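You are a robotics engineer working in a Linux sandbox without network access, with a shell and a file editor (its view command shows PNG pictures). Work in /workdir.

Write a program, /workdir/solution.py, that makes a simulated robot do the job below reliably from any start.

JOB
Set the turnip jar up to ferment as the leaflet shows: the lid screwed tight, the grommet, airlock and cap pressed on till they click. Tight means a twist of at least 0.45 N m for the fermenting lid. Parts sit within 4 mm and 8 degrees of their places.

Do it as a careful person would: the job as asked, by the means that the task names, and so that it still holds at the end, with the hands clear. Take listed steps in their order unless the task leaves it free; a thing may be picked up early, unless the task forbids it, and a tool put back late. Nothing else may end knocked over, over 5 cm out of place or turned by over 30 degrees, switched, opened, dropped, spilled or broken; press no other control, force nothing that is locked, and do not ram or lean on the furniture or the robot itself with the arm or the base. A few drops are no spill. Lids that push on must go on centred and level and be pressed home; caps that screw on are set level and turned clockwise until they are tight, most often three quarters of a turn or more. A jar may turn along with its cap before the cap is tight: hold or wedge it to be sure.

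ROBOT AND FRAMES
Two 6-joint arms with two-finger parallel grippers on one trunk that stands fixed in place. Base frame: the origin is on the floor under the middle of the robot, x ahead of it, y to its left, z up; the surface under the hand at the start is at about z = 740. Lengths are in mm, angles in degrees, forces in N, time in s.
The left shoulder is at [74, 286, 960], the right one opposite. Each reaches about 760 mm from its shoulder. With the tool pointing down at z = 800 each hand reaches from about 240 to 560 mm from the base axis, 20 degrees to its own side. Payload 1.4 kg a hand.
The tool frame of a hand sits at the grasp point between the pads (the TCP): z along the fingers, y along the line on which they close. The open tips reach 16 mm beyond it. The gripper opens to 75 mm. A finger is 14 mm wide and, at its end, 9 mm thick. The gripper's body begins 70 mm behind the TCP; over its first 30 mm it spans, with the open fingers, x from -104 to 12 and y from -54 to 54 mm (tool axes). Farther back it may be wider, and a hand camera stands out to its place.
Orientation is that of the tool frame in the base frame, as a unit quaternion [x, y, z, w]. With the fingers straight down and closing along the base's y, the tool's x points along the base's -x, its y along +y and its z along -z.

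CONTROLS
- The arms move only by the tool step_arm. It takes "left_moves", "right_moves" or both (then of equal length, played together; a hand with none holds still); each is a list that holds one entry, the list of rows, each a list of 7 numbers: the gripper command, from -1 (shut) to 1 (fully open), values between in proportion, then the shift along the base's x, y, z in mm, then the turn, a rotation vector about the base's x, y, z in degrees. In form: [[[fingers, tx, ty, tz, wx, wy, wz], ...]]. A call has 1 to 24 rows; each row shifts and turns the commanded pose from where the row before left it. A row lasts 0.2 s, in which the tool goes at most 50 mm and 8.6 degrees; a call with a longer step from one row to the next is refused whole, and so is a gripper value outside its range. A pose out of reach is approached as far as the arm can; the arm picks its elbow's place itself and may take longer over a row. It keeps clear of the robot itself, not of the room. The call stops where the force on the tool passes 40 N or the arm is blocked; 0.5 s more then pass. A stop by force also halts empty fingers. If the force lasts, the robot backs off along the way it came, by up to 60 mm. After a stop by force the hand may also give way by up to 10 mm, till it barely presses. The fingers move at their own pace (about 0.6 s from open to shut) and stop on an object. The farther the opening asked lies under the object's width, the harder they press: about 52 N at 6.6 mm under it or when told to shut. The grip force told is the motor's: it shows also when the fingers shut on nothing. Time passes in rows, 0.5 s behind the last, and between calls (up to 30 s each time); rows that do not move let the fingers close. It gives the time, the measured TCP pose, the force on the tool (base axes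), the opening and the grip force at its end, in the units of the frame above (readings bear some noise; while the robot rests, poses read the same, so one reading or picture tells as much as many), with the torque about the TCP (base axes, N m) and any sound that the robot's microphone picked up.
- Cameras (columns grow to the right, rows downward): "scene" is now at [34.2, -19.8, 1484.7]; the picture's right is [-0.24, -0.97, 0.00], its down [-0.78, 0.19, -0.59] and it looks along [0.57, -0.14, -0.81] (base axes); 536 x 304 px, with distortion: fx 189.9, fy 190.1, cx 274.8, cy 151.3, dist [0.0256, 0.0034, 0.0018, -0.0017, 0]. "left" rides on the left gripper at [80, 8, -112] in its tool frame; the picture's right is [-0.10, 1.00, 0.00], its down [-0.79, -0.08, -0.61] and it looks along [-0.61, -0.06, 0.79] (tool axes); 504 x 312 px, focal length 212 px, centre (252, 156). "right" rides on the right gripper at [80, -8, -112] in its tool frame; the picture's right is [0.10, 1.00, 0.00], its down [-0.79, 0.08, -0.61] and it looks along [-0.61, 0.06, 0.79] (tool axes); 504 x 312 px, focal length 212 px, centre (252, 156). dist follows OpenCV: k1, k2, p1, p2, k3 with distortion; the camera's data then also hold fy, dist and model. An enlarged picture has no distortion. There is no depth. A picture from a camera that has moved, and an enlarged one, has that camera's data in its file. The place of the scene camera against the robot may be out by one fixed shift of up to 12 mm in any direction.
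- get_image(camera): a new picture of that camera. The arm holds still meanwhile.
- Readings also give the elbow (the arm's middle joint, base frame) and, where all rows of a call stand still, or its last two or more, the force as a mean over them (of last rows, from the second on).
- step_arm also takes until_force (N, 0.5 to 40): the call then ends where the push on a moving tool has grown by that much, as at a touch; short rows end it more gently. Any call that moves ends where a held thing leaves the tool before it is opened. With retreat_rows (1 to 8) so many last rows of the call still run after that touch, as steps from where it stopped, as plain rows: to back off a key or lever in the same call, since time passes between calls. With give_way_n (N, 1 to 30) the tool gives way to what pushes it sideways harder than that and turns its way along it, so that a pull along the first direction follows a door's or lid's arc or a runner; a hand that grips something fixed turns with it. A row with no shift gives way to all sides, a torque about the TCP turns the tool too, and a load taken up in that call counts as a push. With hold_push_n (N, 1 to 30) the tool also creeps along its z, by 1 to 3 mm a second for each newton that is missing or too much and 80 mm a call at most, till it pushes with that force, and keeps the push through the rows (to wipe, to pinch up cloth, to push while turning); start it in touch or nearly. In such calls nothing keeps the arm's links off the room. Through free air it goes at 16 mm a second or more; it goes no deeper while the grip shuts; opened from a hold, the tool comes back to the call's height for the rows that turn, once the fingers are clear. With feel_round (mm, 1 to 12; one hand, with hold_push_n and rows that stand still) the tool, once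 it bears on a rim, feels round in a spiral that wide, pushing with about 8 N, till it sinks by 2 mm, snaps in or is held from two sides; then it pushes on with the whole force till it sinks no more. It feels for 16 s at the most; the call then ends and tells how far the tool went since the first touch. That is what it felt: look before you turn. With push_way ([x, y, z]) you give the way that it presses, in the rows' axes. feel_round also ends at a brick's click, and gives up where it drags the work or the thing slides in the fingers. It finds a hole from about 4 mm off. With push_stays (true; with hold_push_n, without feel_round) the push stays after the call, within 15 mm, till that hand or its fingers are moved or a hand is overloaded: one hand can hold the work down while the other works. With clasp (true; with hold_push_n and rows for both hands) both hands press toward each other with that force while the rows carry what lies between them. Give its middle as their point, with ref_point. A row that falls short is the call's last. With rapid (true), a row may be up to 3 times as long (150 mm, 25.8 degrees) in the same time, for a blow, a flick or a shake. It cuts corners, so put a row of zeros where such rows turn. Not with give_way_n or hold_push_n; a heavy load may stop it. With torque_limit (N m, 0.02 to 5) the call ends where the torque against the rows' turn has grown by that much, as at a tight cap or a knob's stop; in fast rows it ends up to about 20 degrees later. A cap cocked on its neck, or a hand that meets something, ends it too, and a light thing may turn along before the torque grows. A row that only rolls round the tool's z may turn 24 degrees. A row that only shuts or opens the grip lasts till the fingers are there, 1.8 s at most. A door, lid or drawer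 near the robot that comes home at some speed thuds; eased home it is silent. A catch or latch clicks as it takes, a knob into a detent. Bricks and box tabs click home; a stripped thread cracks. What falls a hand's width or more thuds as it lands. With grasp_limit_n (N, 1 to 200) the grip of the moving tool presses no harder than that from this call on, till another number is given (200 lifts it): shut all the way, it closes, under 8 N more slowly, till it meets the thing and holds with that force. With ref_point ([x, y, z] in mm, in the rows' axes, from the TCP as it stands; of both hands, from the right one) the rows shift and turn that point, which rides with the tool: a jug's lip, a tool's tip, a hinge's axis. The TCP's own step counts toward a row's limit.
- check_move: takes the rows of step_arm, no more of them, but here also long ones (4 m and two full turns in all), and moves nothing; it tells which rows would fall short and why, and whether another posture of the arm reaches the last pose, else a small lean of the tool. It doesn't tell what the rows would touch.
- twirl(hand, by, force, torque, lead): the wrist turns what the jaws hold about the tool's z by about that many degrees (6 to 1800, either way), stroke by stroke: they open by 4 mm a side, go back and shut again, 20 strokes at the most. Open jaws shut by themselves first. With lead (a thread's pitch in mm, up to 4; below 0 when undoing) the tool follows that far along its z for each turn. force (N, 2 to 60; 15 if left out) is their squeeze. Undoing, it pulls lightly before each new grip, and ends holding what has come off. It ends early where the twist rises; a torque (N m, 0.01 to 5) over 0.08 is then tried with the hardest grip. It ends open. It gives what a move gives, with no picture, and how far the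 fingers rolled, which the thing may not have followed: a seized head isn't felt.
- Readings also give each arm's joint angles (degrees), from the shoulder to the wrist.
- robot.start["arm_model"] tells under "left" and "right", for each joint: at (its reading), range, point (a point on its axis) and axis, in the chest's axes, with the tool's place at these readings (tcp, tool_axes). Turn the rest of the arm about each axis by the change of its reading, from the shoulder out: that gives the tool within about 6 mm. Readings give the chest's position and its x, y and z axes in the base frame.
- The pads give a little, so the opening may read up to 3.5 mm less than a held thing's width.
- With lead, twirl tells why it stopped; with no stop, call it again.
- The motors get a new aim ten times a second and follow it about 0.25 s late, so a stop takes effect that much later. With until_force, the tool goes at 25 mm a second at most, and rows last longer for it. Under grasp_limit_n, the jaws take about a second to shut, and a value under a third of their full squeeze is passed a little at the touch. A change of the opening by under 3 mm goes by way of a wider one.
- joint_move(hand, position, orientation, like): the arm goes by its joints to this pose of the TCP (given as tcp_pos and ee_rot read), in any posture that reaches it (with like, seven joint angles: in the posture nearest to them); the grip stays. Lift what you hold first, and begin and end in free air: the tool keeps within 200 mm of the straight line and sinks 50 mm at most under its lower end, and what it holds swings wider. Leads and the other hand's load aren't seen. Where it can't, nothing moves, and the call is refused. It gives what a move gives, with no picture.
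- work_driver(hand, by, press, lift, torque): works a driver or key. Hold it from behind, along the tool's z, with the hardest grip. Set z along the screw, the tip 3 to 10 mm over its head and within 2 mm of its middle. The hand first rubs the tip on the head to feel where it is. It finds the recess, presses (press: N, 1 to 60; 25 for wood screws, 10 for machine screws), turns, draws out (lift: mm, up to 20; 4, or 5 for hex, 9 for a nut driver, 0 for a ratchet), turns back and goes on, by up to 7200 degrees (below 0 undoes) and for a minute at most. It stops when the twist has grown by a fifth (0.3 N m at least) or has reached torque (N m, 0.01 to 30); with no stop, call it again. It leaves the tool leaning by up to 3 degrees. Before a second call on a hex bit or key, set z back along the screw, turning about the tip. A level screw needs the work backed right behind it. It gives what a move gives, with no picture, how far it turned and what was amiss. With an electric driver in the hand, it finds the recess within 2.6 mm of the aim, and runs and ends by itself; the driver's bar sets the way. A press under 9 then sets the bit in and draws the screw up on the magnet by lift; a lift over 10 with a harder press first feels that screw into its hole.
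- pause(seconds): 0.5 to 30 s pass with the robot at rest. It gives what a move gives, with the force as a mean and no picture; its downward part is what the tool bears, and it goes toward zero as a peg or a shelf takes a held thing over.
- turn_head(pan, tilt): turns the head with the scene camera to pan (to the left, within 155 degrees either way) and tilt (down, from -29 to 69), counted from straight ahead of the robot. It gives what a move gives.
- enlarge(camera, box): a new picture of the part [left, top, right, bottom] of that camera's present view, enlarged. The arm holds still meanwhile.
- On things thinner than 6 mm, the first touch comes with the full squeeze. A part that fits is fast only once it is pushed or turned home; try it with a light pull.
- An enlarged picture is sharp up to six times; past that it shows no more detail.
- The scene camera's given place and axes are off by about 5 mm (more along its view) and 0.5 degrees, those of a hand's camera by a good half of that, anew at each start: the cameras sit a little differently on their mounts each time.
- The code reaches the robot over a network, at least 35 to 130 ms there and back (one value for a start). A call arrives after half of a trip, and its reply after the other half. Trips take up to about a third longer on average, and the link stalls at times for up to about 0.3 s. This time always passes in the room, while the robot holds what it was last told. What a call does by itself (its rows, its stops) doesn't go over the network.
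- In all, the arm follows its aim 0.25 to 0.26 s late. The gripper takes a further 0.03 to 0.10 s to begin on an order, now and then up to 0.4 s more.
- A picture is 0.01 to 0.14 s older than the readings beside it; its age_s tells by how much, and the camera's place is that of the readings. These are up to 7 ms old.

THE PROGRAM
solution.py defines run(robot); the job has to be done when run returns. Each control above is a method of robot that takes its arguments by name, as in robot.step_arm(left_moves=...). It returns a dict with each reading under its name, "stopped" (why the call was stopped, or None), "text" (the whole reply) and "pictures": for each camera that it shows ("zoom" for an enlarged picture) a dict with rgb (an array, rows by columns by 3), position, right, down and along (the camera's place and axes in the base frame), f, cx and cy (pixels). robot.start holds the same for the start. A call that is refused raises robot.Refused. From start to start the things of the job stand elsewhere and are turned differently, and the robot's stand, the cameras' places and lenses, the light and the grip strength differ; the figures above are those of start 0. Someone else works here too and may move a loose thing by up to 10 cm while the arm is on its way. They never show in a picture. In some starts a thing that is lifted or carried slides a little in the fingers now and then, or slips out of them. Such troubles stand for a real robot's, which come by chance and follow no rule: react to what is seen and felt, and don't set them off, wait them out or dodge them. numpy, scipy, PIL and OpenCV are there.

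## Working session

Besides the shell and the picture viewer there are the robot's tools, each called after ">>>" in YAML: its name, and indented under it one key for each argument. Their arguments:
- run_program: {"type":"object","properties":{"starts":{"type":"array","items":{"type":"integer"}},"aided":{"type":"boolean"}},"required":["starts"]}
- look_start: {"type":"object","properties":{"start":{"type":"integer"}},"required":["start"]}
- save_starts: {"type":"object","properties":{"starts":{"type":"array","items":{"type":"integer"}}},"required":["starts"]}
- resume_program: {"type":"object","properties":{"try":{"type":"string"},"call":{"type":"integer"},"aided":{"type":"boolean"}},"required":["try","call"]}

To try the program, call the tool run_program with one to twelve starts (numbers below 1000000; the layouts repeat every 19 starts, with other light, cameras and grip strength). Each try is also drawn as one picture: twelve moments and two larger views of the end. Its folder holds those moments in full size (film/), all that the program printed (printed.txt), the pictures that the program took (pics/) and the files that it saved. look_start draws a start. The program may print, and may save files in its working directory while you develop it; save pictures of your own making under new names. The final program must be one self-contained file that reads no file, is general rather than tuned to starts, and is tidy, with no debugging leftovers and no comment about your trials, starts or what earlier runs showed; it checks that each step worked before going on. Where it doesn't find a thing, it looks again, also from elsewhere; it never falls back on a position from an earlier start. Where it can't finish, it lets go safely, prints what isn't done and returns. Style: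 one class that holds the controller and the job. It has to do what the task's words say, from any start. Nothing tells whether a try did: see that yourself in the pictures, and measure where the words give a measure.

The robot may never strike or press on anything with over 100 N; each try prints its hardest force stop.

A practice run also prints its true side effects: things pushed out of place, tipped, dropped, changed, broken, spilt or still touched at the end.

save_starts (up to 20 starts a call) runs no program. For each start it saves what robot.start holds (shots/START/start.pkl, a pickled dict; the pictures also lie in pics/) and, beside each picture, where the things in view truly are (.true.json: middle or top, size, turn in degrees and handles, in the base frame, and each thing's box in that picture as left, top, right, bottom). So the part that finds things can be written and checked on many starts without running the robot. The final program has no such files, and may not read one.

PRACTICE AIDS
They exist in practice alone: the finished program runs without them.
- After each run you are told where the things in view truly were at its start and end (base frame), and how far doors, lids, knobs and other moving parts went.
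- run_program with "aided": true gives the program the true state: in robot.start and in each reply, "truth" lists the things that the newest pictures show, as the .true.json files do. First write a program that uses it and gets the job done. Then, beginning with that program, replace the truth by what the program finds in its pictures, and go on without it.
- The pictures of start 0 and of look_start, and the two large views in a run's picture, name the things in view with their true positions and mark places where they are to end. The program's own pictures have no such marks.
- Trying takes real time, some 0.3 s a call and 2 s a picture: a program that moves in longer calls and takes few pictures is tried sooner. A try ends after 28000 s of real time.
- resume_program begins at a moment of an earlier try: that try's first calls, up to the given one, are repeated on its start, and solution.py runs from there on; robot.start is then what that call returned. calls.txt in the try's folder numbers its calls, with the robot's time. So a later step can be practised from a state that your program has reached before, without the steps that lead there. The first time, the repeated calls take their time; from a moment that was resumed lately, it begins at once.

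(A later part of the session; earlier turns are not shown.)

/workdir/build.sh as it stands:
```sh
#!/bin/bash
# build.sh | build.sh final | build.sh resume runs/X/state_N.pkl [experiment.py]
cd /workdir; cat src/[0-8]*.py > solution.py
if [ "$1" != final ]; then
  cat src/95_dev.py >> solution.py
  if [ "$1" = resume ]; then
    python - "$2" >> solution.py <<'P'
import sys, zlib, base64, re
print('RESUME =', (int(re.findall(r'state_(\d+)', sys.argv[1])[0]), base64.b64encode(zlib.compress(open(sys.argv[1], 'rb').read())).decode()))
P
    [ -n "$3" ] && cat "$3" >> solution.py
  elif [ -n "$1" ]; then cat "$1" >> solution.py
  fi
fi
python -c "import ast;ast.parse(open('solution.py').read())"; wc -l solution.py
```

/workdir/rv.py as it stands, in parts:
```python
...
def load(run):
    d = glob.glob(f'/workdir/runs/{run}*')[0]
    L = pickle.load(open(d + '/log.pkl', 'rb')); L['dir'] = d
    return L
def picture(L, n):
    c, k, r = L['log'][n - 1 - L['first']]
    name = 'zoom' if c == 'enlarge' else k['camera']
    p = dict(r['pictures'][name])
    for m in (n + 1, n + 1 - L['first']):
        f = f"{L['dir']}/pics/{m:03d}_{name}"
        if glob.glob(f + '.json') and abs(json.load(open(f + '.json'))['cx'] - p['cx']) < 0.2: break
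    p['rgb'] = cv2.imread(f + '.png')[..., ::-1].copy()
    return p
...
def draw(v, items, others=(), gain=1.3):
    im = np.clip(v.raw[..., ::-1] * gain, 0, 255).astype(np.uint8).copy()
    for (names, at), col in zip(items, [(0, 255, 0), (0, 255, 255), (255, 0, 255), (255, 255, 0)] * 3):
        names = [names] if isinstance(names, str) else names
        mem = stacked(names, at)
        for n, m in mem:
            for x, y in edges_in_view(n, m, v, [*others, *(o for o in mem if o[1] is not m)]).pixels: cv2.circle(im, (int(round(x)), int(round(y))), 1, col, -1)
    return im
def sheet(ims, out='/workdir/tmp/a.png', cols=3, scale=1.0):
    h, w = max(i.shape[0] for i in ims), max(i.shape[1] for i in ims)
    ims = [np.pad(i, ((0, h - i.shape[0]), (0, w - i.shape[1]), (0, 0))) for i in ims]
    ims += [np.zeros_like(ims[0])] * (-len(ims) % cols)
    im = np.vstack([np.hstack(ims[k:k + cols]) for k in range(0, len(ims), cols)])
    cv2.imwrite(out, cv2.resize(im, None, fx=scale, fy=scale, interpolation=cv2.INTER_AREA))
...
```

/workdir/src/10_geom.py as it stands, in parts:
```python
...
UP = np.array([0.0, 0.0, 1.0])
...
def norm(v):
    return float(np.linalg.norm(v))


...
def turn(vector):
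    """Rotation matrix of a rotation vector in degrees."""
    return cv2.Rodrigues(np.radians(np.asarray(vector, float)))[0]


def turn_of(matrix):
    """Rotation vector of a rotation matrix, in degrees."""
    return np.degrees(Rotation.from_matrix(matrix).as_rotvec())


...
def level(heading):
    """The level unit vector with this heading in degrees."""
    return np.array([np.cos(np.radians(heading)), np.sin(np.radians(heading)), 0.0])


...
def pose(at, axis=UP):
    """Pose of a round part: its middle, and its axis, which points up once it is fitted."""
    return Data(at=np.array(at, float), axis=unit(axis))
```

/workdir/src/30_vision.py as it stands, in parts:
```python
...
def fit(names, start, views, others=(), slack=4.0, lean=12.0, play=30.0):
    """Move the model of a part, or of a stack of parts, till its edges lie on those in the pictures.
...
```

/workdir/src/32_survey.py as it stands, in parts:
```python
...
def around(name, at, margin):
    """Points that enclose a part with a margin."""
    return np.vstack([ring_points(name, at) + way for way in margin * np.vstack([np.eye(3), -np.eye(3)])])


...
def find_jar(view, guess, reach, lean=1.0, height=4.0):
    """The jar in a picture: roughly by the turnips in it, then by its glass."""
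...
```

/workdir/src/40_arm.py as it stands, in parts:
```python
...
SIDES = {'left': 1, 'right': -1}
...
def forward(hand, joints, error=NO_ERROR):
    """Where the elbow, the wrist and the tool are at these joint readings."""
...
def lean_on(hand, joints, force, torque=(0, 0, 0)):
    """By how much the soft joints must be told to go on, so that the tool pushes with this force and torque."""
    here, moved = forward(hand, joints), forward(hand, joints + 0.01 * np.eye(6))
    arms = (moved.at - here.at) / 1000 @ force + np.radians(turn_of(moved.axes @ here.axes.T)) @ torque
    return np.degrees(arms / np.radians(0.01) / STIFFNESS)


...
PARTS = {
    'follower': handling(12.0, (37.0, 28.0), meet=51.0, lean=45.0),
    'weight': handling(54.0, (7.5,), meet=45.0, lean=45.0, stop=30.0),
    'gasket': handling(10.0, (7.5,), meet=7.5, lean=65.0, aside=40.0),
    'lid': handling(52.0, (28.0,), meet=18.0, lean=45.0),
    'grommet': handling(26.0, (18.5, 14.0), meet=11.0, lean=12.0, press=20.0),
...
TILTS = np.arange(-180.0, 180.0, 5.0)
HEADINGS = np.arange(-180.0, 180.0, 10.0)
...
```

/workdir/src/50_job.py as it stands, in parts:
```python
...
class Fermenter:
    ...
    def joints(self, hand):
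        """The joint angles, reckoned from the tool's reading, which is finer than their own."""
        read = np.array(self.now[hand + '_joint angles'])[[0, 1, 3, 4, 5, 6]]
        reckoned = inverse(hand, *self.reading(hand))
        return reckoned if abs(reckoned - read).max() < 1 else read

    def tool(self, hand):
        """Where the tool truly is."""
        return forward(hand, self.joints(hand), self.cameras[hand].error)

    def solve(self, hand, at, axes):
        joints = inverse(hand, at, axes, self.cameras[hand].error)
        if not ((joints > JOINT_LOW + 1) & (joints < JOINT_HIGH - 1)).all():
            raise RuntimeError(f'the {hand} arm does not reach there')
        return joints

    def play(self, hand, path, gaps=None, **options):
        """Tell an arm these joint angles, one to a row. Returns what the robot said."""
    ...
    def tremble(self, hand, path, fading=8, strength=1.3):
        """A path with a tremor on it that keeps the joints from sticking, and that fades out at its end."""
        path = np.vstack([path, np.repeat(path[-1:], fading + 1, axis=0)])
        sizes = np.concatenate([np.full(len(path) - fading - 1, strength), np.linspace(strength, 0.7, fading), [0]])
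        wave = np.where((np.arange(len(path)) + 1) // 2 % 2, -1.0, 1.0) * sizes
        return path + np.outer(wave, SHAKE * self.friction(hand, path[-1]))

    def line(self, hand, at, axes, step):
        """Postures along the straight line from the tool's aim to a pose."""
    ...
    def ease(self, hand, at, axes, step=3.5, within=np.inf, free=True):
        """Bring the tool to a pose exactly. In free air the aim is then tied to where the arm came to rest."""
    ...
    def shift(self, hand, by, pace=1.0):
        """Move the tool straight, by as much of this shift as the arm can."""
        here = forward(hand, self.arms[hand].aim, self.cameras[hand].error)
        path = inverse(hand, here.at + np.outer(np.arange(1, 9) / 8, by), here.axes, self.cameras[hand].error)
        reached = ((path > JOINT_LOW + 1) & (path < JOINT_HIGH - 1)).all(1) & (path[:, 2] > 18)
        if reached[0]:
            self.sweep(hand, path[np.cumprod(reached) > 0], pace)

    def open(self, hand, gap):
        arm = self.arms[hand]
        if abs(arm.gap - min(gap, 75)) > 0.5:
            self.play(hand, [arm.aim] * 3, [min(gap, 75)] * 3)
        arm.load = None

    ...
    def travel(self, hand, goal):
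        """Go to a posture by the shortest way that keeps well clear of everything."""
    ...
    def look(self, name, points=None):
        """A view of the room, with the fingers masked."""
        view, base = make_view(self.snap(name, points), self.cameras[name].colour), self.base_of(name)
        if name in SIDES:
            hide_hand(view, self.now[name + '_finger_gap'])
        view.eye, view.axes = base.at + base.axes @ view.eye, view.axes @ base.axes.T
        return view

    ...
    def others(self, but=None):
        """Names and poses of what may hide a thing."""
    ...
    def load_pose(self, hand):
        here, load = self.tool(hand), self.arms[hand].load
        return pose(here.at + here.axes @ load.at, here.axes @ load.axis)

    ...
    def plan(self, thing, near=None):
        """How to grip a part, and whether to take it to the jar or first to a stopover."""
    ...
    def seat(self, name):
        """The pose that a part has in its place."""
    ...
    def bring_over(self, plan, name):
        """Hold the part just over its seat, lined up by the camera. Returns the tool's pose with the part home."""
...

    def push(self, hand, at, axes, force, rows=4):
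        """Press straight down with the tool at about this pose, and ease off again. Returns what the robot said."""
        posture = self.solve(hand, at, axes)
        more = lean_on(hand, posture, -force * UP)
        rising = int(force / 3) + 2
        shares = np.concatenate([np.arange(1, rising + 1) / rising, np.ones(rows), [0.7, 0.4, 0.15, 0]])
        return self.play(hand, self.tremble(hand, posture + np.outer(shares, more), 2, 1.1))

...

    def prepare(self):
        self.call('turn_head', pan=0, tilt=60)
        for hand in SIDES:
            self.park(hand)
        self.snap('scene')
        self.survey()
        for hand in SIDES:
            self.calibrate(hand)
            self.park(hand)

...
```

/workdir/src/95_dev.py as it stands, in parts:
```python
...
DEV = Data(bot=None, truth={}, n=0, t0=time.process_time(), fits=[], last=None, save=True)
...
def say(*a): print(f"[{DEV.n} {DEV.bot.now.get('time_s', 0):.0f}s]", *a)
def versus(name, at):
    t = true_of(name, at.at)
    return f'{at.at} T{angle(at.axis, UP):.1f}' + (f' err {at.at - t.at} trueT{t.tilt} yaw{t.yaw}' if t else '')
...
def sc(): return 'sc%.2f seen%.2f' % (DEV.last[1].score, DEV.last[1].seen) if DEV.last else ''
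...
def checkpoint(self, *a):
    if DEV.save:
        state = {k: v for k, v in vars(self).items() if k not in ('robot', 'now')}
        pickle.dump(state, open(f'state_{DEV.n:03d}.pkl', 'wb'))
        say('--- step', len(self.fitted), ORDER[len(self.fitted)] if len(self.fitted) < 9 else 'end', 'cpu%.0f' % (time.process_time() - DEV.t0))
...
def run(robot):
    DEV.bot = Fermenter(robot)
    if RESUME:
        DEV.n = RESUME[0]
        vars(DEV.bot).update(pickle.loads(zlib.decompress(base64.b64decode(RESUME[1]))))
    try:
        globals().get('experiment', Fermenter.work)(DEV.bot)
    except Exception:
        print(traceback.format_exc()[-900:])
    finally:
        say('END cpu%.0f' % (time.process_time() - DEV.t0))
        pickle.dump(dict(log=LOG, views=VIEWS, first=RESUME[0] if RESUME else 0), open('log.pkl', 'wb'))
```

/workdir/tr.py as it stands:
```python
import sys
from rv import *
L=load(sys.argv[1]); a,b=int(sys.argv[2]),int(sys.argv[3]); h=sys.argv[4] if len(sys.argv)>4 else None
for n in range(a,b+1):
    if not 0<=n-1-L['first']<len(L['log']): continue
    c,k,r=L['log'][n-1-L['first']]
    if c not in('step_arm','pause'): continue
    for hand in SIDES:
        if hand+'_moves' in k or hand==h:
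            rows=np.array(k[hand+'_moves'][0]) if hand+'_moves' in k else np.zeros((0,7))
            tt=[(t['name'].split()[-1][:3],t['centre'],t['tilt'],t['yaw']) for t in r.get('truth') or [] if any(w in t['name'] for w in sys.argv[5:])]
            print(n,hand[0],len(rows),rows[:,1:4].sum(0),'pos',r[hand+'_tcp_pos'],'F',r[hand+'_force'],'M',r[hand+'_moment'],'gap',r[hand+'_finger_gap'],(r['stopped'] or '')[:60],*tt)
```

```bash
cd /workdir && python tr.py 012 86 88; sed -n 83,88p runs/011_start6/calls.txt; head -3 runs/012_start6/calls.txt; sed -n 83,88p runs/012_start6/calls.txt; head -c 1500 runs/012_start6/printed.txt; python - <<'E'
from rv import *
s=pickle.load(open('runs/011_start6/state_085.pkl','rb'))
print(forward('left',s['arms']['left'].aim).at)
L=load('012'); print(L['log'][0][2]['text'][:1200])
E
```

```text
86 l 4 [ 3.3 -2.9 41.1] pos [405.0, -5.4, 1001.9] F [-0.3, 0.3, -3.6] M [-0.09, -0.03, -0.01] gap 26.6 
87 l 2 [ 2.6 -1.6 -8.4] pos [405.1, -4.0, 1002.3] F [-1.8, 1.8, -3.0] M [-0.02, -0.07, -0.02] gap 26.6 
88 l 2 [-7.5 -0.7  9.5] pos [401.5, -3.5, 1026.0] F [-4.1, 3.3, -2.8] M [-0.09, -0.07, 0.0] gap 26.6 
83 125.8 s step_arm
84 126.9 s step_arm
85 130.1 s step_arm
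86 133.8 s step_arm
87 133.9 s enlarge
88 133.9 s enlarge
1 1.2 s turn_head
2 3.9 s step_arm
3 6.3 s step_arm
83 125.9 s step_arm
84 127.7 s step_arm
85 130.8 s step_arm
86 132.2 s step_arm
87 133.2 s step_arm
88 134.2 s step_arm
b [0.52 1.49 1.16 1.06 0.9  0.93]
   e [ -0.17   6.9  -14.78  15.39  -0.27   0.31] m [-0.25 -0.05 -0.13  0.36 -0.29  0.03] lag [ -0.32   8.07 -15.53  15.82  -0.65   0.2 ]
   e [  0.07   6.96 -14.66  15.02   0.02   0.28] m [  0.15   3.39 -11.89  13.1   -0.31  -0.07] lag [  0.31  11.64 -18.3   17.74  -0.09   0.27]
   e [-0.08  3.57 -2.77  1.92  0.33  0.35] m [-0.1   3.91 -2.47  2.95  0.99  0.05] lag [ -0.29  11.31 -18.59  16.71   0.01   0.22]
   e [ 0.02 -0.34 -0.29 -1.03 -0.66  0.3 ] m [ -0.04  -9.2   -1.07 -19.17  -0.29  -0.45] lag [ -0.14   7.75 -17.82  17.35  -1.02   0.67]
0 [-0.8, 1.7, -12.7] [-4.7, 2.5, 12.7] [-2.2, 5.1, -5.5] [39.9, -32.5, 117.3] [-56.9, 43.5, -81.8]
1 [-5.3, 6.7, 8.0] [-0.6, 1.2, 9.3] [3.2, -2.8, -3.5] [3.8, -4.1, 0.5] [-9.9, 8.0, -17.9]
2 [-2.3, 2.0, 2.3] [-14.0, 10.4, -29.3] [3.0, -1.9, 0.2] [-11.9, 10.9, -22.0] [-2.2, 2.5, 18.3]
3 [-4.1, 2.3, -5.7] [1.6, -1.2, 21.4] [2.9, -3.5, -2.8] [2.6, -2.2, -2.5] [-0.3, 0.1, -0.2]
4 [2.8, 1.6, 1.8] [-0.6, 0.6, 3.0] [-0.3, 0.4, 0.2] [-3.3, 3.0, -0.6] [1.9, 2.0, 0.6]
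   e [ 0.16 -2.08  3.28 -1.19  0.    0.2 ] m [ 0.44 -2.88  2.75 -0.94  0.34  0.08] lag [  0.07   8.   -15.33  14.87  -0.44   0.31]
   e [-0.29  0.8   0.54 -0.25 -0.33  0.12] m [-0.22  1.24  0.64 -0.57 -0.35 -0.07] lag [ -0.37  10.93 -15.44  15.2   -0.84   0.38]
   e [-0.07 -0.44 -0.11  0.33  0.01  0.19] m [-0.3  -1.15 -0.55  0.78  0.12 -0.05] lag [ -0.14   8.71 -18.26  16.7   -0.62   0.43]
   e [ 0.23  0.71  0.45 -0.45 -0.1   0.24] m [ 0.19  0.36  1.1[402.2  -1.5 974.9]
time_s: 132.2
left_tcp_pos: [405.0, -5.4, 1001.9]
left_ee_rot: [0.33, 0.869, -0.119, 0.349]
left_force: [-0.3, 0.3, -3.6]
left_moment: [-0.09, -0.03, -0.01]
left_finger_gap: 26.6
left_grip_force: 0.1
left_joint angles: [42.1, 12.2, 0.0, 94.0, 30.5, 91.7, -0.1]
left_elbow: [117.7, 249.3, 1216.6]
right_tcp_pos: [291.8, -376.0, 1099.5]
right_ee_rot: [0.094, 0.948, -0.028, 0.302]
right_force: [0.2, 0.2, -0.9]
right_moment: [-0.02, -0.05, 0.04]
right_finger_gap: 75.0
right_grip_force: 0.0
right_joint angles: [-20.6, -22.5, 0.0, 98.5, 69.1, 84.4, -7.5]
right_elbow: [-15.1, -268.4, 1204.9]
left joints allow a turn about the tool's z of: [120.0, -120.0]
chest position: [-0.0, 0.1, 959.9]
chest axes: [[1.0, 0.0, 0.0], [0.0, 1.0, 0.0], [0.0, 0.0, 1.0]]
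head pan, tilt: [0.0, 60.1]
```

```bash
cd /workdir && python - <<'E'
from rv import *
for run in ('011','012'):
    L=load(run)
    if run=='011':
        c,k,r=L['log'][0]
        at=np.array(r['left_tcp_pos']); R=Rotation.from_quat(r['left_ee_rot']).as_matrix()
    else:
        s=pickle.load(open('runs/011_start6/state_085.pkl','rb')); f=forward('left',s['arms']['left'].aim); at,R=f.at,f.axes
    for i,(c,k,r) in enumerate(L['log']):
        if 'left_moves' in k:
            for row in k['left_moves'][0]:
                at=at+row[1:4]; R=turn(row[4:])@R
            Rr=Rotation.from_quat(r['left_ee_rot']).as_matrix()
            n=i+1+L['first']
            if (run=='011' and n>60) or 85<n<94: print(run,n,'reading-cmd',np.array(r['left_tcp_pos'])-at,turn_of(Rr@R.T),r['left_joint angles'])
E
```

```text
011 61 reading-cmd [-2.3  0.2 -1.4] [0.2 0.5 0.1] [11.7, 3.7, 0.0, 151.1, -11.5, 91.6, -0.2]
011 62 reading-cmd [-2.2  0.3 -1.3] [0.2 0.4 0. ] [11.7, 3.7, 0.0, 151.1, -11.5, 91.6, -0.2]
011 63 reading-cmd [ -6.2   0.8 -10.8] [ 0.5  1.5 -0.1] [11.7, -4.9, 0.0, 147.3, 1.9, 91.6, -0.2]
011 65 reading-cmd [-5.7  9.1 -3.4] [0.9 0.9 1.1] [41.3, 16.2, 0.0, 92.6, 37.0, 91.6, 0.7]
011 66 reading-cmd [-1.3  2.6 -4.3] [0.7 0.4 0.3] [41.6, 17.6, 0.0, 93.4, 34.2, 91.3, 0.1]
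011 69 reading-cmd [-1.9  0.3 -3.2] [ 0.4  0.6 -0.1] [42.2, 18.6, 0.0, 92.0, 34.2, 91.1, 0.4]
011 72 reading-cmd [-0.8 -0.7 -4.7] [ 0.6  0.4 -0. ] [42.0, 18.7, 0.0, 92.5, 33.5, 91.5, 0.2]
011 75 reading-cmd [-1.4  0.1 -4.9] [0.7 0.5 0. ] [41.9, 18.3, 0.0, 92.7, 34.0, 91.4, 0.2]
011 78 reading-cmd [-1.7  0.2 -2. ] [0.5 0.5 0.1] [41.8, 18.2, 0.0, 93.3, 33.0, 91.2, 0.1]
011 79 reading-cmd [-1.7  2.2 -3.2] [0.5 0.4 0.2] [41.7, 18.2, 0.0, 94.1, 32.3, 91.5, 0.1]
011 80 reading-cmd [ 0.4  0.  -2.2] [ 0.4  0.2 -0. ] [41.9, 18.9, 0.0, 92.7, 32.8, 91.2, -0.1]
011 81 reading-cmd [ 17.9 -15.2  56.6] [-6.6 -7.4 -0.8] [42.2, 17.7, 0.0, 99.4, 18.9, 91.6, 0.5]
011 82 reading-cmd [ 17.9 -16.7  50.3] [-5.9 -6.9  0.1] [42.0, 17.2, 0.0, 100.2, 17.8, 91.5, 0.3]
011 83 reading-cmd [ 19.5 -17.4  50.4] [-6.1 -7.1  0.1] [41.9, 17.4, 0.0, 100.1, 17.4, 91.4, 0.2]
011 84 reading-cmd [ 11.4 -11.1  25.4] [-3.4 -3.9 -0. ] [41.9, 19.3, 0.0, 101.1, 18.7, 91.3, 0.2]
011 85 reading-cmd [ -1.7   1.9 -19.2] [ 1.2  1.5 -0. ] [41.8, 18.9, 0.0, 91.2, 36.1, 91.1, 0.1]
011 86 reading-cmd [5.7 1.8 2.4] [ 0.5 -0.9  0.5] [-19.9, -22.4, 0.0, 97.7, 68.6, 85.6, -6.1]
011 95 reading-cmd [4.2 1.1 1.7] [ 0.2 -0.6  0.4] [-20.0, -22.5, 0.0, 97.8, 68.9, 85.4, -6.1]
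011 96 reading-cmd [ 1.3  1.5 10. ] [-0.2 -0.4 -0.6] [-7.3, 21.8, 0.0, 110.4, 15.3, 92.2, 0.1]
011 98 reading-cmd [ 3.   1.7 10.5] [-0.1 -0.9 -0.5] [-7.3, 21.9, 0.0, 110.5, 14.6, 92.3, 0.2]
011 99 reading-cmd [-9.6  1.4  1.3] [ 0.6  1.1 -0.5] [-7.4, 30.8, 0.0, 109.6, 9.2, 92.1, 0.2]
011 100 reading-cmd [-1.6  1.  -0.7] [0.1 0.1 0. ] [-7.4, 32.7, 0.0, 109.0, 6.9, 91.9, 1.0]
011 102 reading-cmd [-2.4  1.9 -1.7] [-0.   0.3  0.2] [-7.5, 35.8, 0.0, 108.8, 4.6, 91.9, 1.0]
011 103 reading-cmd [-2.1  1.8  0.2] [0.2 0.2 0.1] [-7.1, 36.1, 0.0, 109.1, 3.6, 92.2, 1.0]
011 104 reading-cmd [-2.   1.8  0.2] [0.2 0.2 0.1] [-7.1, 36.1, 0.0, 109.1, 3.6, 92.2, 1.0]
011 105 reading-cmd [-11.    0.3 -21. ] [-0.1  2.6  0.2] [-7.1, 32.4, 0.0, 107.7, 11.2, 92.2, 1.0]
011 107 reading-cmd [  1.1   6.7 -21.5] [1.7 1.6 1.5] [41.6, 32.2, 0.0, 66.6, 52.2, 92.1, 1.1]
011 108 reading-cmd [-3.1  2.7 -6.5] [0.7 0.9 0. ] [42.1, 30.8, 0.0, 68.0, 50.9, 91.4, 0.4]
012 86 reading-cmd [ -0.5  -1.  -14.1] [-4.7 -5.8 -0.2] [42.1, 12.2, 0.0, 94.0, 30.5, 91.7, -0.1]
012 87 reading-cmd [-3.   2.  -5.4] [-5.1 -6.7 -0.1] [41.9, 12.3, 0.0, 93.8, 30.9, 91.5, -0.1]
012 88 reading-cmd [0.9 3.2 8.8] [-7.3 -8.4  0.1] [42.1, 15.7, 0.0, 81.8, 44.1, 91.2, -0.1]
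012 89 reading-cmd [-4.8  1.3  3.5] [-6.2 -7.1 -0.5] [41.9, 19.4, 0.0, 79.6, 46.8, 92.1, -0.1]
012 90 reading-cmd [ 2.   1.2 -9.2] [-4.  -6.1  0.4] [41.9, 10.3, 0.0, 78.4, 27.7, 91.9, -0.6]
012 91 reading-cmd [ 3.4 -2.8  9.4] [-7.5 -8.5 -0.4] [42.4, 20.4, 0.0, 93.0, 48.5, 90.5, 0.4]
012 92 reading-cmd [ -3.2   2.3 -10.8] [-4.5 -5.4 -0.7] [41.8, 16.3, 0.0, 79.5, 48.7, 91.4, 0.1]
012 93 reading-cmd [-5.1  4.8  6.4] [-6.2 -7.  -0.2] [41.9, 16.3, 0.0, 79.7, 46.8, 91.3, 0.0]
```

```bash
cd /workdir && python - <<'E'
p='src/95_dev.py'; s=open(p).read()
s=s.replace("    try:\n        globals().get(","""        for h in SIDES:
            b = DEV.bot; b.play(h, b.tremble(h, b.arms[h].aim[None])); off = b.joints(h) - b.arms[h].aim
            if abs(off).max() > 1: say('RESYNC', h, off)
            b.arms[h].aim = b.joints(h)
    try:
        globals().get(""")
open(p,'w').write(s)
p='rv.py'; s=open(p).read()
old=s[s.index("    for m in (n + 1"):s.index("    p['rgb'] = cv2")]
s=s.replace(old,"""    if 'files' not in L: L['files'] = [(f[:-5], json.load(open(f))) for f in sorted(glob.glob(L['dir'] + '/pics/*.json'))]
    same = [f for f, j in L['files'] if f.endswith(name) and abs(j['cx'] - p['cx']) < 0.11 and abs(j['cy'] - p['cy']) < 0.11 and abs(j['f'] - p['f']) < 0.11 and norm(np.array(j['position']) - p['position']) < 0.2]
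    f = min(same, key=lambda f: abs(j_age(L, f) - p.get('age_s', 0)) * 1000 + abs(int(f.split('/')[-1][:3]) - n) * 0.01)
""").replace("def picture(L, n):","def j_age(L, f): return dict(L['files'])[f].get('age_s', 0)\ndef picture(L, n):")
open(p,'w').write(s)
E
python rv.py 011 76 77 110; ./build.sh resume runs/011_start6/state_045.pkl tmp/e1.py
```

```text
1703 solution.py
```

>>> resume_program:
  try: "011_start6"
  call: 45

```text
start 6: the program ran to its end; ended at 152 s after 84 calls; force stops 0; side effects: none; picture: runs/013_start6/film.png
truly, at the start (base frame, mm): turnip jar middle [407.0, 32.0, 815.0], turned -81.0 degrees; pickle follower middle [366.0, 247.0, 772.0], turned -155.0 degrees; stoneware weight middle [507.0, 360.0, 755.0], turned -103.0 degrees; stoneware weight middle [309.0, 343.0, 747.0], turned 90.0 degrees; jar gasket middle [548.0, 224.0, 761.0], turned -88.0 degrees; airlock bell middle [319.0, -250.0, 757.0], turned 129.0 degrees; fermenting lid middle [567.0, -146.0, 766.0], turned -5.0 degrees; lid grommet middle [381.0, -104.0, 758.0], turned -91.0 degrees; airlock cup middle [607.0, -283.0, 782.0], turned -83.0 degrees; airlock cap middle [448.0, -335.0, 752.0], turned -151.0 degrees; white fermenting board middle [491.0, 277.0, 748.0], turned -88.0 degrees; grey fermenting board middle [482.0, -197.0, 754.0], turned -87.0 degrees
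truly, at the end (base frame, mm): turnip jar middle [407.0, 32.0, 815.0], turned -81.0 degrees; pickle follower middle [366.0, 247.0, 772.0], turned -155.0 degrees; stoneware weight middle [507.0, 360.0, 755.0], turned -103.0 degrees; stoneware weight middle [309.0, 343.0, 747.0], turned 90.0 degrees; jar gasket middle [548.0, 224.0, 761.0], turned -88.0 degrees; airlock bell middle [319.0, -250.0, 757.0], turned 129.0 degrees; fermenting lid middle [567.0, -146.0, 766.0], turned -5.0 degrees; lid grommet middle [381.0, -104.0, 758.0], turned -91.0 degrees; airlock cup middle [607.0, -283.0, 782.0], turned -83.0 degrees; airlock cap middle [448.0, -335.0, 752.0], turned -151.0 degrees; white fermenting board middle [491.0, 277.0, 748.0], turned -88.0 degrees; fermenting leaflet middle [770.0, -30.0, 873.0], turned -82.0 degrees; grey fermenting board middle [482.0, -197.0, 754.0], turned -87.0 degrees
.35 -0.06] lag [-0.36  1.36  0.61 -0.31 -0.52  0.44]
   e [-0.07  0.07 -0.19  0.37  0.06  0.02] m [-0.05  0.05 -0.62  0.46  0.01 -0.05] lag [-0.38  1.38 -1.23  0.72 -0.32  0.49]
   e [-0.02  0.02  0.43 -0.09  0.05  0.07] m [0.1  0.07 0.27 0.29 0.08 0.12] lag [-0.33  0.76  0.77  0.15 -0.4   0.36]
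5 [0.5, -0.6, 2.8] [0.1, -1.0, -0.0] [0.7, -1.0, 2.5] [-1.2, -0.1, 0.1] [-0.4, 0.1, 0.7]
6 [-0.4, -1.6, 1.0] [0.6, 1.4, -0.0] [-0.7, 1.4, -1.5] [0.1, 1.0, 0.4] [0.7, -1.0, 1.0]
7 [0.7, 0.9, 3.0] [-1.9, 0.4, -6.4] [0.8, -2.3, -2.2] [1.0, -1.5, -0.3] [1.5, -0.7, 2.8]
[[-0.11  1.25  1.2   0.53  0.58  0.8 ]
 [-0.21 -1.79 -1.03 -0.93 -0.56 -0.96]]
b [0.52 1.52 1.17 1.07 0.9  0.93]
   e [ 0.2   1.78 -0.6  -0.07  0.78  1.17] m [ 0.11  1.6  -0.26 -0.13  0.17  0.84] lag [ 0.48  1.33 -1.22 -0.35  1.29  1.03]
   e [ 0.09  0.18 -0.34  0.05  0.61  0.33] m [ 0.14 -0.06  0.06 -0.12  1.08  0.15] lag [ 0.44  1.57 -1.62 -0.23  0.83  0.47]
   e [-0.04  0.24 -0.4   0.17 -0.46  0.19] m [-0.27  0.37 -0.73  0.2  -0.44 -0.01] lag [-0.16  1.45 -1.3   0.77 -0.7   0.48]
   e [ 0.23 -0.13  0.33 -0.03 -0.03  0.2 ] m [ 0.35 -0.02  0.11  0.51  0.04  0.  ] lag [ 0.31 -1.25  1.1  -0.04 -0.46  0.48]
0 [-1.5, -0.5, -0.5] [-0.9, 1.4, -0.2] [1.8, 1.7, 0.9] [-1.2, -0.4, -0.3] [-0.8, 2.1, -1.2]
1 [0.2, -2.4, -0.8] [-1.1, -1.2, -1.8] [-1.8, -0.1, -1.5] [4.8, 0.3, 5.2] [3.3, -1.0, 2.0]
2 [-0.8, 2.1, -2.1] [-0.8, 1.7, -1.4] [-0.9, -0.3, -1.3] [-0.1, 1.1, 1.2] [0.7, -0.5, -0.8]
3 [-0.3, -0.5, -0.2] [-1.7, 1.3, -3.1] [-1.7, -1.0, -0.5] [-1.3, 0.3, -1.6] [0.3, -0.8, 1.9]
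4 [-1.9, -1.4, -4.4] [0.5, -1.3, -0.2] [0.3, -0.8, -0.0] [0.1, 0.8, 2.6] [-2.3, 0.2, -2.2]
   e [ 0.37  0.26  0.41 -1.05  0.2   0.13] m [ 0.17  0.14  0.12 -0.15  0.05  0.03] lag [ 0.37  1.22  0.97 -1.46  0.74 -0.54]
   e [ 0.2   0.11  0.28 -0.9   0.15  0.09] m [ 0.14  0.08  0.29 -1.29  0.28  0.01] lag [ 0.43  1.25  0.97 -1.08  0.6  -0.55]
   e [ 0.06  0.03 -0.    0.39 -0.13  0.08] m [-0.03 -0.02  0.04  0.44 -0.21 -0.06] lag [ 0.52  0.77  0.54  0.79  0.57 -0.49]
   e [ 0.09  0.06 -0.04 -0.05  0.07  0.14] m [ 0.02 -0.01  0.11 -0.1   0.01  0.02] lag [ 0.59  1.32  0.43  0.57  0.35 -0.5 ]
5 [-1.7, 1.6, 1.2] [1.7, 0.6, 0.8] [-0.2, 0.7, 0.1] [-0.4, 0.6, -0.3] [-0.6, 0.5, -0.2]
6 [-0.9, 0.4, -0.3] [-0.4, 0.6, -0.6] [0.2, 0.4, 0.3] [0.4, 0.2, 0.3] [-2.0, 0.7, -1.9]
7 [0.5, -0.5, 3.2] [-0.1, 2.6, 1.0] [0.7, -0.8, 0.6] [-2.7, 2.4, -2.1] [-0.6, -0.1, -2.2]
[[ 0.4   1.44  0.86 -0.01  0.57  1.03]
 [ 0.15 -1.61 -1.36 -0.8  -0.7  -0.98]]
[129 152s] END cpu0
```

View /workdir/tmp/a.png

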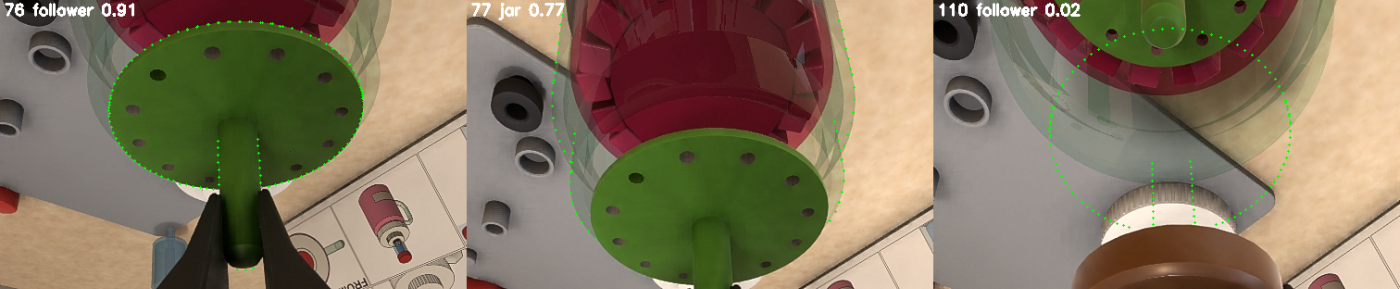

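```bash
cd /workdir && cat > tmp/e2.py <<'E'
def experiment(self):
    hand = 'left'; arm = self.arms[hand]
    np.set_printoptions(precision=2, linewidth=250)
    axes = tool(-40, 30); at = np.array((409, 6, 960.))
    self.travel(hand, self.solve(hand, at, axes))
    for j, d in ((3, 0.2), (4, 0.2), (1, 0.25), (0, 0.1)):
        self.ease(hand, at, axes)
        q0 = self.joints(hand); out = []; oth = []
        for k in list(range(1, 11)) + list(range(8, -3, -1)):
            self.play(hand, [q0 + np.eye(6)[j] * d * k])
            out.append((self.joints(hand) - q0)[j]); oth.append(self.joints(hand) - q0)
        print('J', j + 1, 'step', d, np.array(out[:10]), np.array(out[10:])); print('    others at top', oth[9], 'end', oth[-1])
    for j, d in ((3, 1.5), (4, 1.3), (1, 2.2)):
        for rows in (1, 3, 6):
            out = []
            for way in (1, -1):
                self.ease(hand, at, axes)
                q0 = self.joints(hand)
                self.play(hand, q0 + np.outer(np.arange(1, rows + 1) / rows, np.eye(6)[j] * d * way))
                out.append(self.joints(hand) - q0)
            print('J', j + 1, d, 'rows', rows, *out)
E
./build.sh resume runs/011_start6/state_045.pkl tmp/e2.py
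```

```text
1692 solution.py
```

>>> resume_program:
  try: "011_start6"
  call: 45

```text
start 6: the program ran to its end; ended at 221 s after 127 calls; force stops 0; side effects: none; picture: runs/014_start6/film.png
truly, at the start (base frame, mm): turnip jar middle [407.0, 32.0, 815.0], turned -81.0 degrees; pickle follower middle [366.0, 247.0, 772.0], turned -155.0 degrees; stoneware weight middle [507.0, 360.0, 755.0], turned -103.0 degrees; stoneware weight middle [309.0, 343.0, 747.0], turned 90.0 degrees; jar gasket middle [548.0, 224.0, 761.0], turned -88.0 degrees; airlock bell middle [319.0, -250.0, 757.0], turned 129.0 degrees; fermenting lid middle [567.0, -146.0, 766.0], turned -5.0 degrees; lid grommet middle [381.0, -104.0, 758.0], turned -91.0 degrees; airlock cup middle [607.0, -283.0, 782.0], turned -83.0 degrees; airlock cap middle [448.0, -335.0, 752.0], turned -151.0 degrees; white fermenting board middle [491.0, 277.0, 748.0], turned -88.0 degrees; grey fermenting board middle [482.0, -197.0, 754.0], turned -87.0 degrees
truly, at the end (base frame, mm): turnip jar middle [407.0, 32.0, 815.0], turned -81.0 degrees; pickle follower middle [366.0, 247.0, 772.0], turned -155.0 degrees; stoneware weight middle [507.0, 360.0, 755.0], turned -103.0 degrees; stoneware weight middle [309.0, 343.0, 747.0], turned 90.0 degrees; jar gasket middle [548.0, 224.0, 761.0], turned -88.0 degrees; airlock bell middle [319.0, -250.0, 757.0], turned 129.0 degrees; fermenting lid middle [567.0, -146.0, 766.0], turned -5.0 degrees; lid grommet middle [381.0, -104.0, 758.0], turned -91.0 degrees; airlock cup middle [607.0, -283.0, 782.0], turned -83.0 degrees; airlock cap middle [448.0, -335.0, 752.0], turned -151.0 degrees; grey fermenting board middle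 [482.0, -197.0, 754.0], turned -87.0 degrees; white fermenting board middle [491.0, 277.0, 748.0], turned -88.0 degrees; fermenting leaflet middle [770.0, -30.0, 873.0], turned -82.0 degrees
J 4 step 0.2 [ 0.02 -0.13  0.03 -0.04 -0.04  0.    0.75  0.76  0.74  0.76] [0.83 1.2  1.2  1.15 1.25 1.02 1.18 1.07 1.16 0.52 0.53]
    others at top [ 0.09 -0.04  0.08  0.76  0.15  0.13] end [-0.05  0.08 -0.09  0.53  0.03 -0.02]
J 5 step 0.2 [-0.04  0.14  0.13  0.26  0.38  0.38  0.63  0.62  1.02  1.28] [1.28 1.29 1.19 1.21 1.22 1.08 1.06 0.81 0.81 0.68 0.25]
    others at top [-0.01 -0.02 -0.03  0.02  1.28 -0.04] end [-0.11  0.03 -0.13 -0.04  0.25 -0.08]
J 2 step 0.25 [-0.03 -0.05  0.03  0.03  0.02  0.06  0.25  0.36  0.85  0.99] [1.   0.99 0.89 0.98 0.9  0.91 0.91 0.89 0.91 0.82 0.82]
    others at top [ 0.08  0.99  0.29 -0.3  -0.1  -0.02] end [-0.    0.82  0.09 -0.14 -0.04 -0.01]
J 1 step 0.1 [0.01 0.01 0.08 0.06 0.16 0.17 0.2  0.3  0.52 0.56] [0.58 0.54 0.4  0.42 0.44 0.32 0.28 0.24 0.22 0.19 0.21]
    others at top [ 0.56 -0.03 -0.02  0.03  0.08  0.04] end [ 0.21 -0.05 -0.03 -0.01  0.13  0.05]
J 4 1.5 rows 1 [ 0.03 -0.06  0.13 -0.1  -0.12 -0.04] [ 0.02 -0.01  0.02 -0.06 -0.13 -0.09]
J 4 1.5 rows 3 [ 0.02 -0.13  0.24  0.09 -0.06  0.05] [-0.06  0.03 -0.1  -0.35 -0.13 -0.06]
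J 4 1.5 rows 6 [-0.01 -0.02  0.03  0.47 -0.04  0.05] [ 0.05 -0.01  0.02 -0.15  0.06 -0.01]
J 5 1.3 rows 1 [ 0.05  0.01  0.03 -0.03  0.75 -0.08] [ 0.06  0.07 -0.09 -0.04 -0.2   0.01]
J 5 1.3 rows 3 [-0.02  0.05 -0.06  0.07  0.52  0.09] [-0.06  0.06 -0.05  0.01 -0.66  0.04]
J 5 1.3 rows 6 [ 0.07 -0.07  0.08 -0.06  0.52 -0.1 ] [ 0.01  0.1  -0.18  0.07 -0.63  0.06]
J 2 2.2 rows 1 [-0.06  0.73  0.13 -0.06 -0.22 -0.05] [ 0.04 -0.09 -0.37  0.35  0.1   0.12]
J 2 2.2 rows 3 [-0.15  0.73  0.11 -0.11 -0.23 -0.1 ] [ 0.07 -0.16 -0.14  0.05  0.14  0.09]
J 2 2.2 rows 6 [ 0.1   0.65  0.19 -0.21  0.05  0.03] [ 0.08 -0.26 -0.42  0.34  0.15 -0.01]
[172 221s] END cpu0
```

```bash
cd /workdir && cat runs/014_start6/printed.txt | head -12
```

```text
J 4 step 0.2 [ 0.02 -0.13  0.03 -0.04 -0.04  0.    0.75  0.76  0.74  0.76] [0.83 1.2  1.2  1.15 1.25 1.02 1.18 1.07 1.16 0.52 0.53]
    others at top [ 0.09 -0.04  0.08  0.76  0.15  0.13] end [-0.05  0.08 -0.09  0.53  0.03 -0.02]
J 5 step 0.2 [-0.04  0.14  0.13  0.26  0.38  0.38  0.63  0.62  1.02  1.28] [1.28 1.29 1.19 1.21 1.22 1.08 1.06 0.81 0.81 0.68 0.25]
    others at top [-0.01 -0.02 -0.03  0.02  1.28 -0.04] end [-0.11  0.03 -0.13 -0.04  0.25 -0.08]
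J 2 step 0.25 [-0.03 -0.05  0.03  0.03  0.02  0.06  0.25  0.36  0.85  0.99] [1.   0.99 0.89 0.98 0.9  0.91 0.91 0.89 0.91 0.82 0.82]
    others at top [ 0.08  0.99  0.29 -0.3  -0.1  -0.02] end [-0.    0.82  0.09 -0.14 -0.04 -0.01]
J 1 step 0.1 [0.01 0.01 0.08 0.06 0.16 0.17 0.2  0.3  0.52 0.56] [0.58 0.54 0.4  0.42 0.44 0.32 0.28 0.24 0.22 0.19 0.21]
    others at top [ 0.56 -0.03 -0.02  0.03  0.08  0.04] end [ 0.21 -0.05 -0.03 -0.01  0.13  0.05]
J 4 1.5 rows 1 [ 0.03 -0.06  0.13 -0.1  -0.12 -0.04] [ 0.02 -0.01  0.02 -0.06 -0.13 -0.09]
J 4 1.5 rows 3 [ 0.02 -0.13  0.24  0.09 -0.06  0.05] [-0.06  0.03 -0.1  -0.35 -0.13 -0.06]
J 4 1.5 rows 6 [-0.01 -0.02  0.03  0.47 -0.04  0.05] [ 0.05 -0.01  0.02 -0.15  0.06 -0.01]
J 5 1.3 rows 1 [ 0.05  0.01  0.03 -0.03  0.75 -0.08] [ 0.06  0.07 -0.09 -0.04 -0.2   0.01]
```

```bash
cd /workdir
python - <<'E'
p='src/50_job.py'; s=open(p).read()
old=s[s.index("    def push(self"):s.index("    def prepare")]
new='''    def lean(self, hand, at, axes, before, force, radius=0.0, rows=4):
        """Change the downward push of the tool at this pose, and feel round in a spiral. Returns what the robot said."""
        rising = int(abs(force - before) / 3) + 1
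        forces = np.append(np.linspace(before, force, rising + 1)[1:], np.full(rows, force))
        share = np.append(np.zeros(rising), np.arange(1, rows + 1) / rows)
        spiral = [radius * min(2 * k, 1, 8 * (1 - k)) * level(900 * k) for k in share]
        postures = self.solve(hand, at + np.array(spiral), axes)
        return self.play(hand, self.tremble(hand, postures + np.outer(forces, lean_on(hand, postures[0], -UP)), 2, 1.1))

    def height_over(self, hand, at):
        return float(self.tool(hand).at[2] - at[2])

    def enter(self, hand, at, axes, meet):
        """Feel the part into the mouth of its seat. Tells whether it has sunk in."""
        self.ease(hand, at + (meet + 3) * UP, axes, 2.0, within=1.5)
        self.play(hand, self.tremble(hand, self.line(hand, at + (meet - 2) * UP, axes, 1.5), 1))
        print('  touch', self.tool(hand).at - at, meet)
        for radius, rows in ((0.0, 3), (4.0, 18)):
            self.lean(hand, at + (meet - 2) * UP, axes, 0.0, 3.0, radius, rows)
            print('  enter', self.tool(hand).at - at, self.now[hand + '_force'])
            if self.height_over(hand, at) < meet - 5:
                return True
        return False

    def screw(self, hand, plan):
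        at = self.load_pose(hand)
        grips = self.grips('lid', at, fitting=True)
        cost = grips.all[list(SIDES).index(hand), 0]
        for t in range(len(TILTS)):
            if (cost[t] < 7).any():
                print(TILTS[t], HEADINGS[cost[t] < 7][[0, -1]], cost[t].min())

    def insert(self, plan, name):
        hand, part = plan.hand, PARTS[name]
        at, axes, meet = self.bring_over(plan, name)
        stop = part.stop - (part.meet - meet)
        if not self.enter(hand, at, axes, meet):
            print('  NOT IN')
        else:
            self.play(hand, self.tremble(hand, self.line(hand, at + stop * UP, axes, 2.5), 3))
        print(name, 'lowered', self.tool(hand).at - at)
        if not part.stop:
            before = 0.0
            for force in (4.0, 8.0, 12.0, 16.0, 20.0, 25.0, 30.0) if part.press else (4.0,):
                said, before = self.lean(hand, at, axes, before, force), force
                print('  press', force, self.tool(hand).at - at, self.now[hand + '_force'], versus(name, self.load_pose(hand)))
                if 'click' in said:
                    break
            self.lean(hand, at + self.height_over(hand, at) * UP, axes, before, 0.0, rows=2)
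        if name == 'lid':
            checkpoint(self)
            self.screw(hand, plan)
        seen = self.load_pose(hand) if not part.stop else self.seat(name)
        self.open(hand, part.width + (7 if name == 'weight' else 14))
        self.fitted.append(Data(name=name, at=seen.at, axis=UP))
        self.shift(hand, (meet - stop + 30) * UP, 0.3)
        self.confirm(hand, name)

    def confirm(self, hand, name):
        part = self.fitted[-1]
        view = self.look(hand, around(name, part, 12.0))
        seen = fit(name, part, [view], self.others(part), 5.0, 6.0, (5.0, 5.0, 8.0))
        print('  confirm', name, sc(), versus(name, seen), 'over jar', seen.at - self.jar.at + 75 * UP)
        if seen.score > 0.5:
            part.at = seen.at

'''
s=s.replace(old,new)
open(p,'w').write(s)
E
./build.sh
```

```text
1710 solution.py
```

>>> run_program:
  starts: [6]
  aided: true

```text
start 6: the program ran to its end; ended at 94 s after 68 calls; force stops 0; side effects: pj plate is still touched; picture: runs/015_start6/film.png
truly, at the start (base frame, mm): turnip jar middle [407.0, 32.0, 815.0], turned -81.0 degrees; pickle follower middle [366.0, 247.0, 772.0], turned -155.0 degrees; stoneware weight middle [507.0, 360.0, 755.0], turned -103.0 degrees; stoneware weight middle [309.0, 343.0, 747.0], turned 90.0 degrees; jar gasket middle [548.0, 224.0, 761.0], turned -88.0 degrees; airlock bell middle [319.0, -250.0, 757.0], turned 129.0 degrees; fermenting lid middle [567.0, -146.0, 766.0], turned -5.0 degrees; lid grommet middle [381.0, -104.0, 758.0], turned -91.0 degrees; airlock cup middle [607.0, -283.0, 782.0], turned -83.0 degrees; airlock cap middle [448.0, -335.0, 752.0], turned -151.0 degrees; white fermenting board middle [491.0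, 277.0, 748.0], turned -88.0 degrees; grey fermenting board middle [482.0, -197.0, 754.0], turned -87.0 degrees
truly, at the end (base frame, mm): turnip jar middle [407.0, 32.0, 815.0], turned -81.0 degrees; pickle follower middle [411.0, 18.0, 922.0], turned 176.0 degrees; stoneware weight middle [507.0, 360.0, 755.0], turned -103.0 degrees; stoneware weight middle [309.0, 343.0, 747.0], turned 90.0 degrees; jar gasket middle [548.0, 224.0, 761.0], turned -88.0 degrees; airlock bell middle [319.0, -250.0, 757.0], turned 129.0 degrees; fermenting lid middle [567.0, -146.0, 766.0], turned -5.0 degrees; lid grommet middle [381.0, -104.0, 758.0], turned -91.0 degrees; airlock cup middle [607.0, -283.0, 782.0], turned -83.0 degrees; airlock cap middle [448.0, -335.0, 752.0], turned -151.0 degrees; grey fermenting board middle [482.0, -197.0, 754.0], turned -87.0 degrees; white fermenting board middle [491.0, 277.0, 748.0], turned -88.0 degrees; fermenting leaflet middle [770.0, -30.0, 873.0], turned -82.0 degrees
[12 6s] survey ['fol', 'wei', 'wei', 'gas', 'lid', 'gro', 'cup', 'bel_T162', 'cap'] jar [405.7  18.2 825.6] 98.0 sc0.59
[28 36s] calib left [-0.2  0.3  0.4  4.8 -0.7  1.3 18.8 -5.9 -1.2] [-2.8 -0.3  1. ] [ 4.8 16.6 13.2 11.5  8.8  9.2] 13
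[44 57s] calib right [-0.4 -0.2 -0.1 -1.   0.5  2.4 -3.1 -0.4  1.9] [ 0.5 -0.7  0. ] [ 4.8 15.1 13.6 12.1  9.5  8. ] 16
[45 60s] --- step 0 follower cpu16
[53 60s] survey ['fol', 'wei', 'wei', 'gas', 'lid', 'gro', 'cup', 'bel_T162', 'cap'] jar [408.4   9.3 815. ] 98.0 sc0.54
[55 66s] inspect follower sc0.92 seen1.00 [361.5 242.4 773.4] T1.3 err [-4.5 -4.6  1.4] trueT0 yaw-155.0
[55 66s] pick follower left (np.float64(13.0), 0.0) 30.0 hd-10->-40 cost-1.5 
[59 74s] inspect follower sc0.89 seen1.00 [360.5 242.  774.1] T1.3 err [-5.5 -5.   2.1] trueT0 yaw-155.0
[64 86s] load sc0.87 seen0.85 gap 9.9 [ 6.5 -0.5 19.7] phi29.8 [355.7 242.7 811.6] T0.7 err [-5.3 -4.3  2.6] trueT1 yaw-155.0
[67 94s] load sc0.92 seen0.84 gap 10.0 [ 6.2 -0.1 19.7] phi29.6 [407.7  11.3 924.3] T0.3 err [-3.3 -6.7  2.3] trueT2 yaw176.0
[68 94s] RAISE check_seat the jar is not where it was seen sc0.34 seen0.39
Traceback (most recent call last):
  File "solution.py", line 1705, in run
    globals().get('experiment', Fermenter.work)(DEV.bot)
    ~~~~~~~~~~~~~~~~~~~~~~~~~~~~~~~~~~~~~~~~~~~^^^^^^^^^
  File "solution.py", line 1625, in work
    self.step()
    ~~~~~~~~~^^
  File "solution.py", line 1653, in new
    r = old(self, *a, **k)
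  File "solution.py", line 1618, in step
    self.insert(plan, name)
    ~~~~~~~~~~~^^^^^^^^^^^^
  File "solution.py", line 1569, in insert
    at, axes, meet = self.bring_over(plan, name)
                     ~~~~~~~~~~~~~~~^^^^^^^^^^^^
  File "solution.py", line 1529, in bring_over
    self.check_seat(hand, name)
    ~~~~~~~~~~~~~~~^^^^^^^^^^^^
  File "solution.py", line 1653, in new
    r = old(self, *a, **k)
  File "solution.py", line 1508, in check_seat
    raise RuntimeError('the jar is not where it was seen')
RuntimeError: the jar is not where it was seen

[68 94s] END cpu21
```

```bash
cd /workdir && cat > tmp/j1.py <<'E'
from rv import *
import time
rng=np.random.default_rng(0)
ims=[]
for run,n in (('015',68),('011',68),('011',77)):
    L=load(run); v=view(L,n); names,start,others,a,r=v.fits[-1]
    good=pose([408.1,4.2,816.3]) if n==68 else r
    for label,f in (('jar3',lambda g: fit('jar',g,[v],others,3.0,0.7,(3,3,1.5))),
                    ('jar6',lambda g: fit('jar',g,[v],others,6.0,0.7,(10,10,1.5))),
                    ('both10',lambda g: fit('jar',fit(['jar','turnips'],g,[v],others,10.0,0.7,(10,10,1.5)),[v],others,2.5,0.7,(3,3,1.5))),
                    ('find',lambda g: find_jar(v,g,20.0,0.7,1.5))):
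        out=[];t=time.time()
        for off in (4,8,12,16):
            k=0
            for h in range(0,360,60):
                s=f(pose(good.at+off*level(h)-UP)); k+=norm((s.at-good.at)[:2])<1.5
            out.append(k)
        print(run,n,label,out,'%.2f'%((time.time()-t)/24), s.at, '%.2f'%s.score)
    ims.append(draw(v,[(['jar','turnips'],good)],others))
sheet(ims)
E
python -m tmp.j1
```

```text
015 68 jar3 [2, 0, 0, 0] 0.06 [417.6 -11.2 815.2] 0.43
015 68 jar6 [6, 1, 1, 0] 0.08 [413.   -8.9 815. ] 0.43
015 68 both10 [6, 5, 2, 1] 0.25 [409.7  -0.9 812.1] 0.68
015 68 find [5, 2, 3, 2] 0.16 [413.   -9.2 802. ] 0.36
011 68 jar3 [1, 0, 0, 0] 0.08 [413.3  -8.3 815. ] 0.37
011 68 jar6 [6, 1, 1, 0] 0.08 [413.1  -8.2 815.1] 0.37
011 68 both10 [6, 5, 2, 1] 0.30 [409.8  -0.5 812.3] 0.67
011 68 find [6, 4, 2, 1] 0.17 [413.2  -8.7 803.3] 0.45
011 77 jar3 [3, 0, 0, 0] 0.12 [414.8  -7.6 815.2] 0.38
011 77 jar6 [5, 1, 1, 0] 0.13 [414.4  -6.6 815.6] 0.40
011 77 both10 [6, 6, 4, 1] 0.27 [411.1   1.  812.5] 0.62
011 77 find [3, 0, 1, 1] 0.17 [425.1   0.9 797.7] 0.22
```

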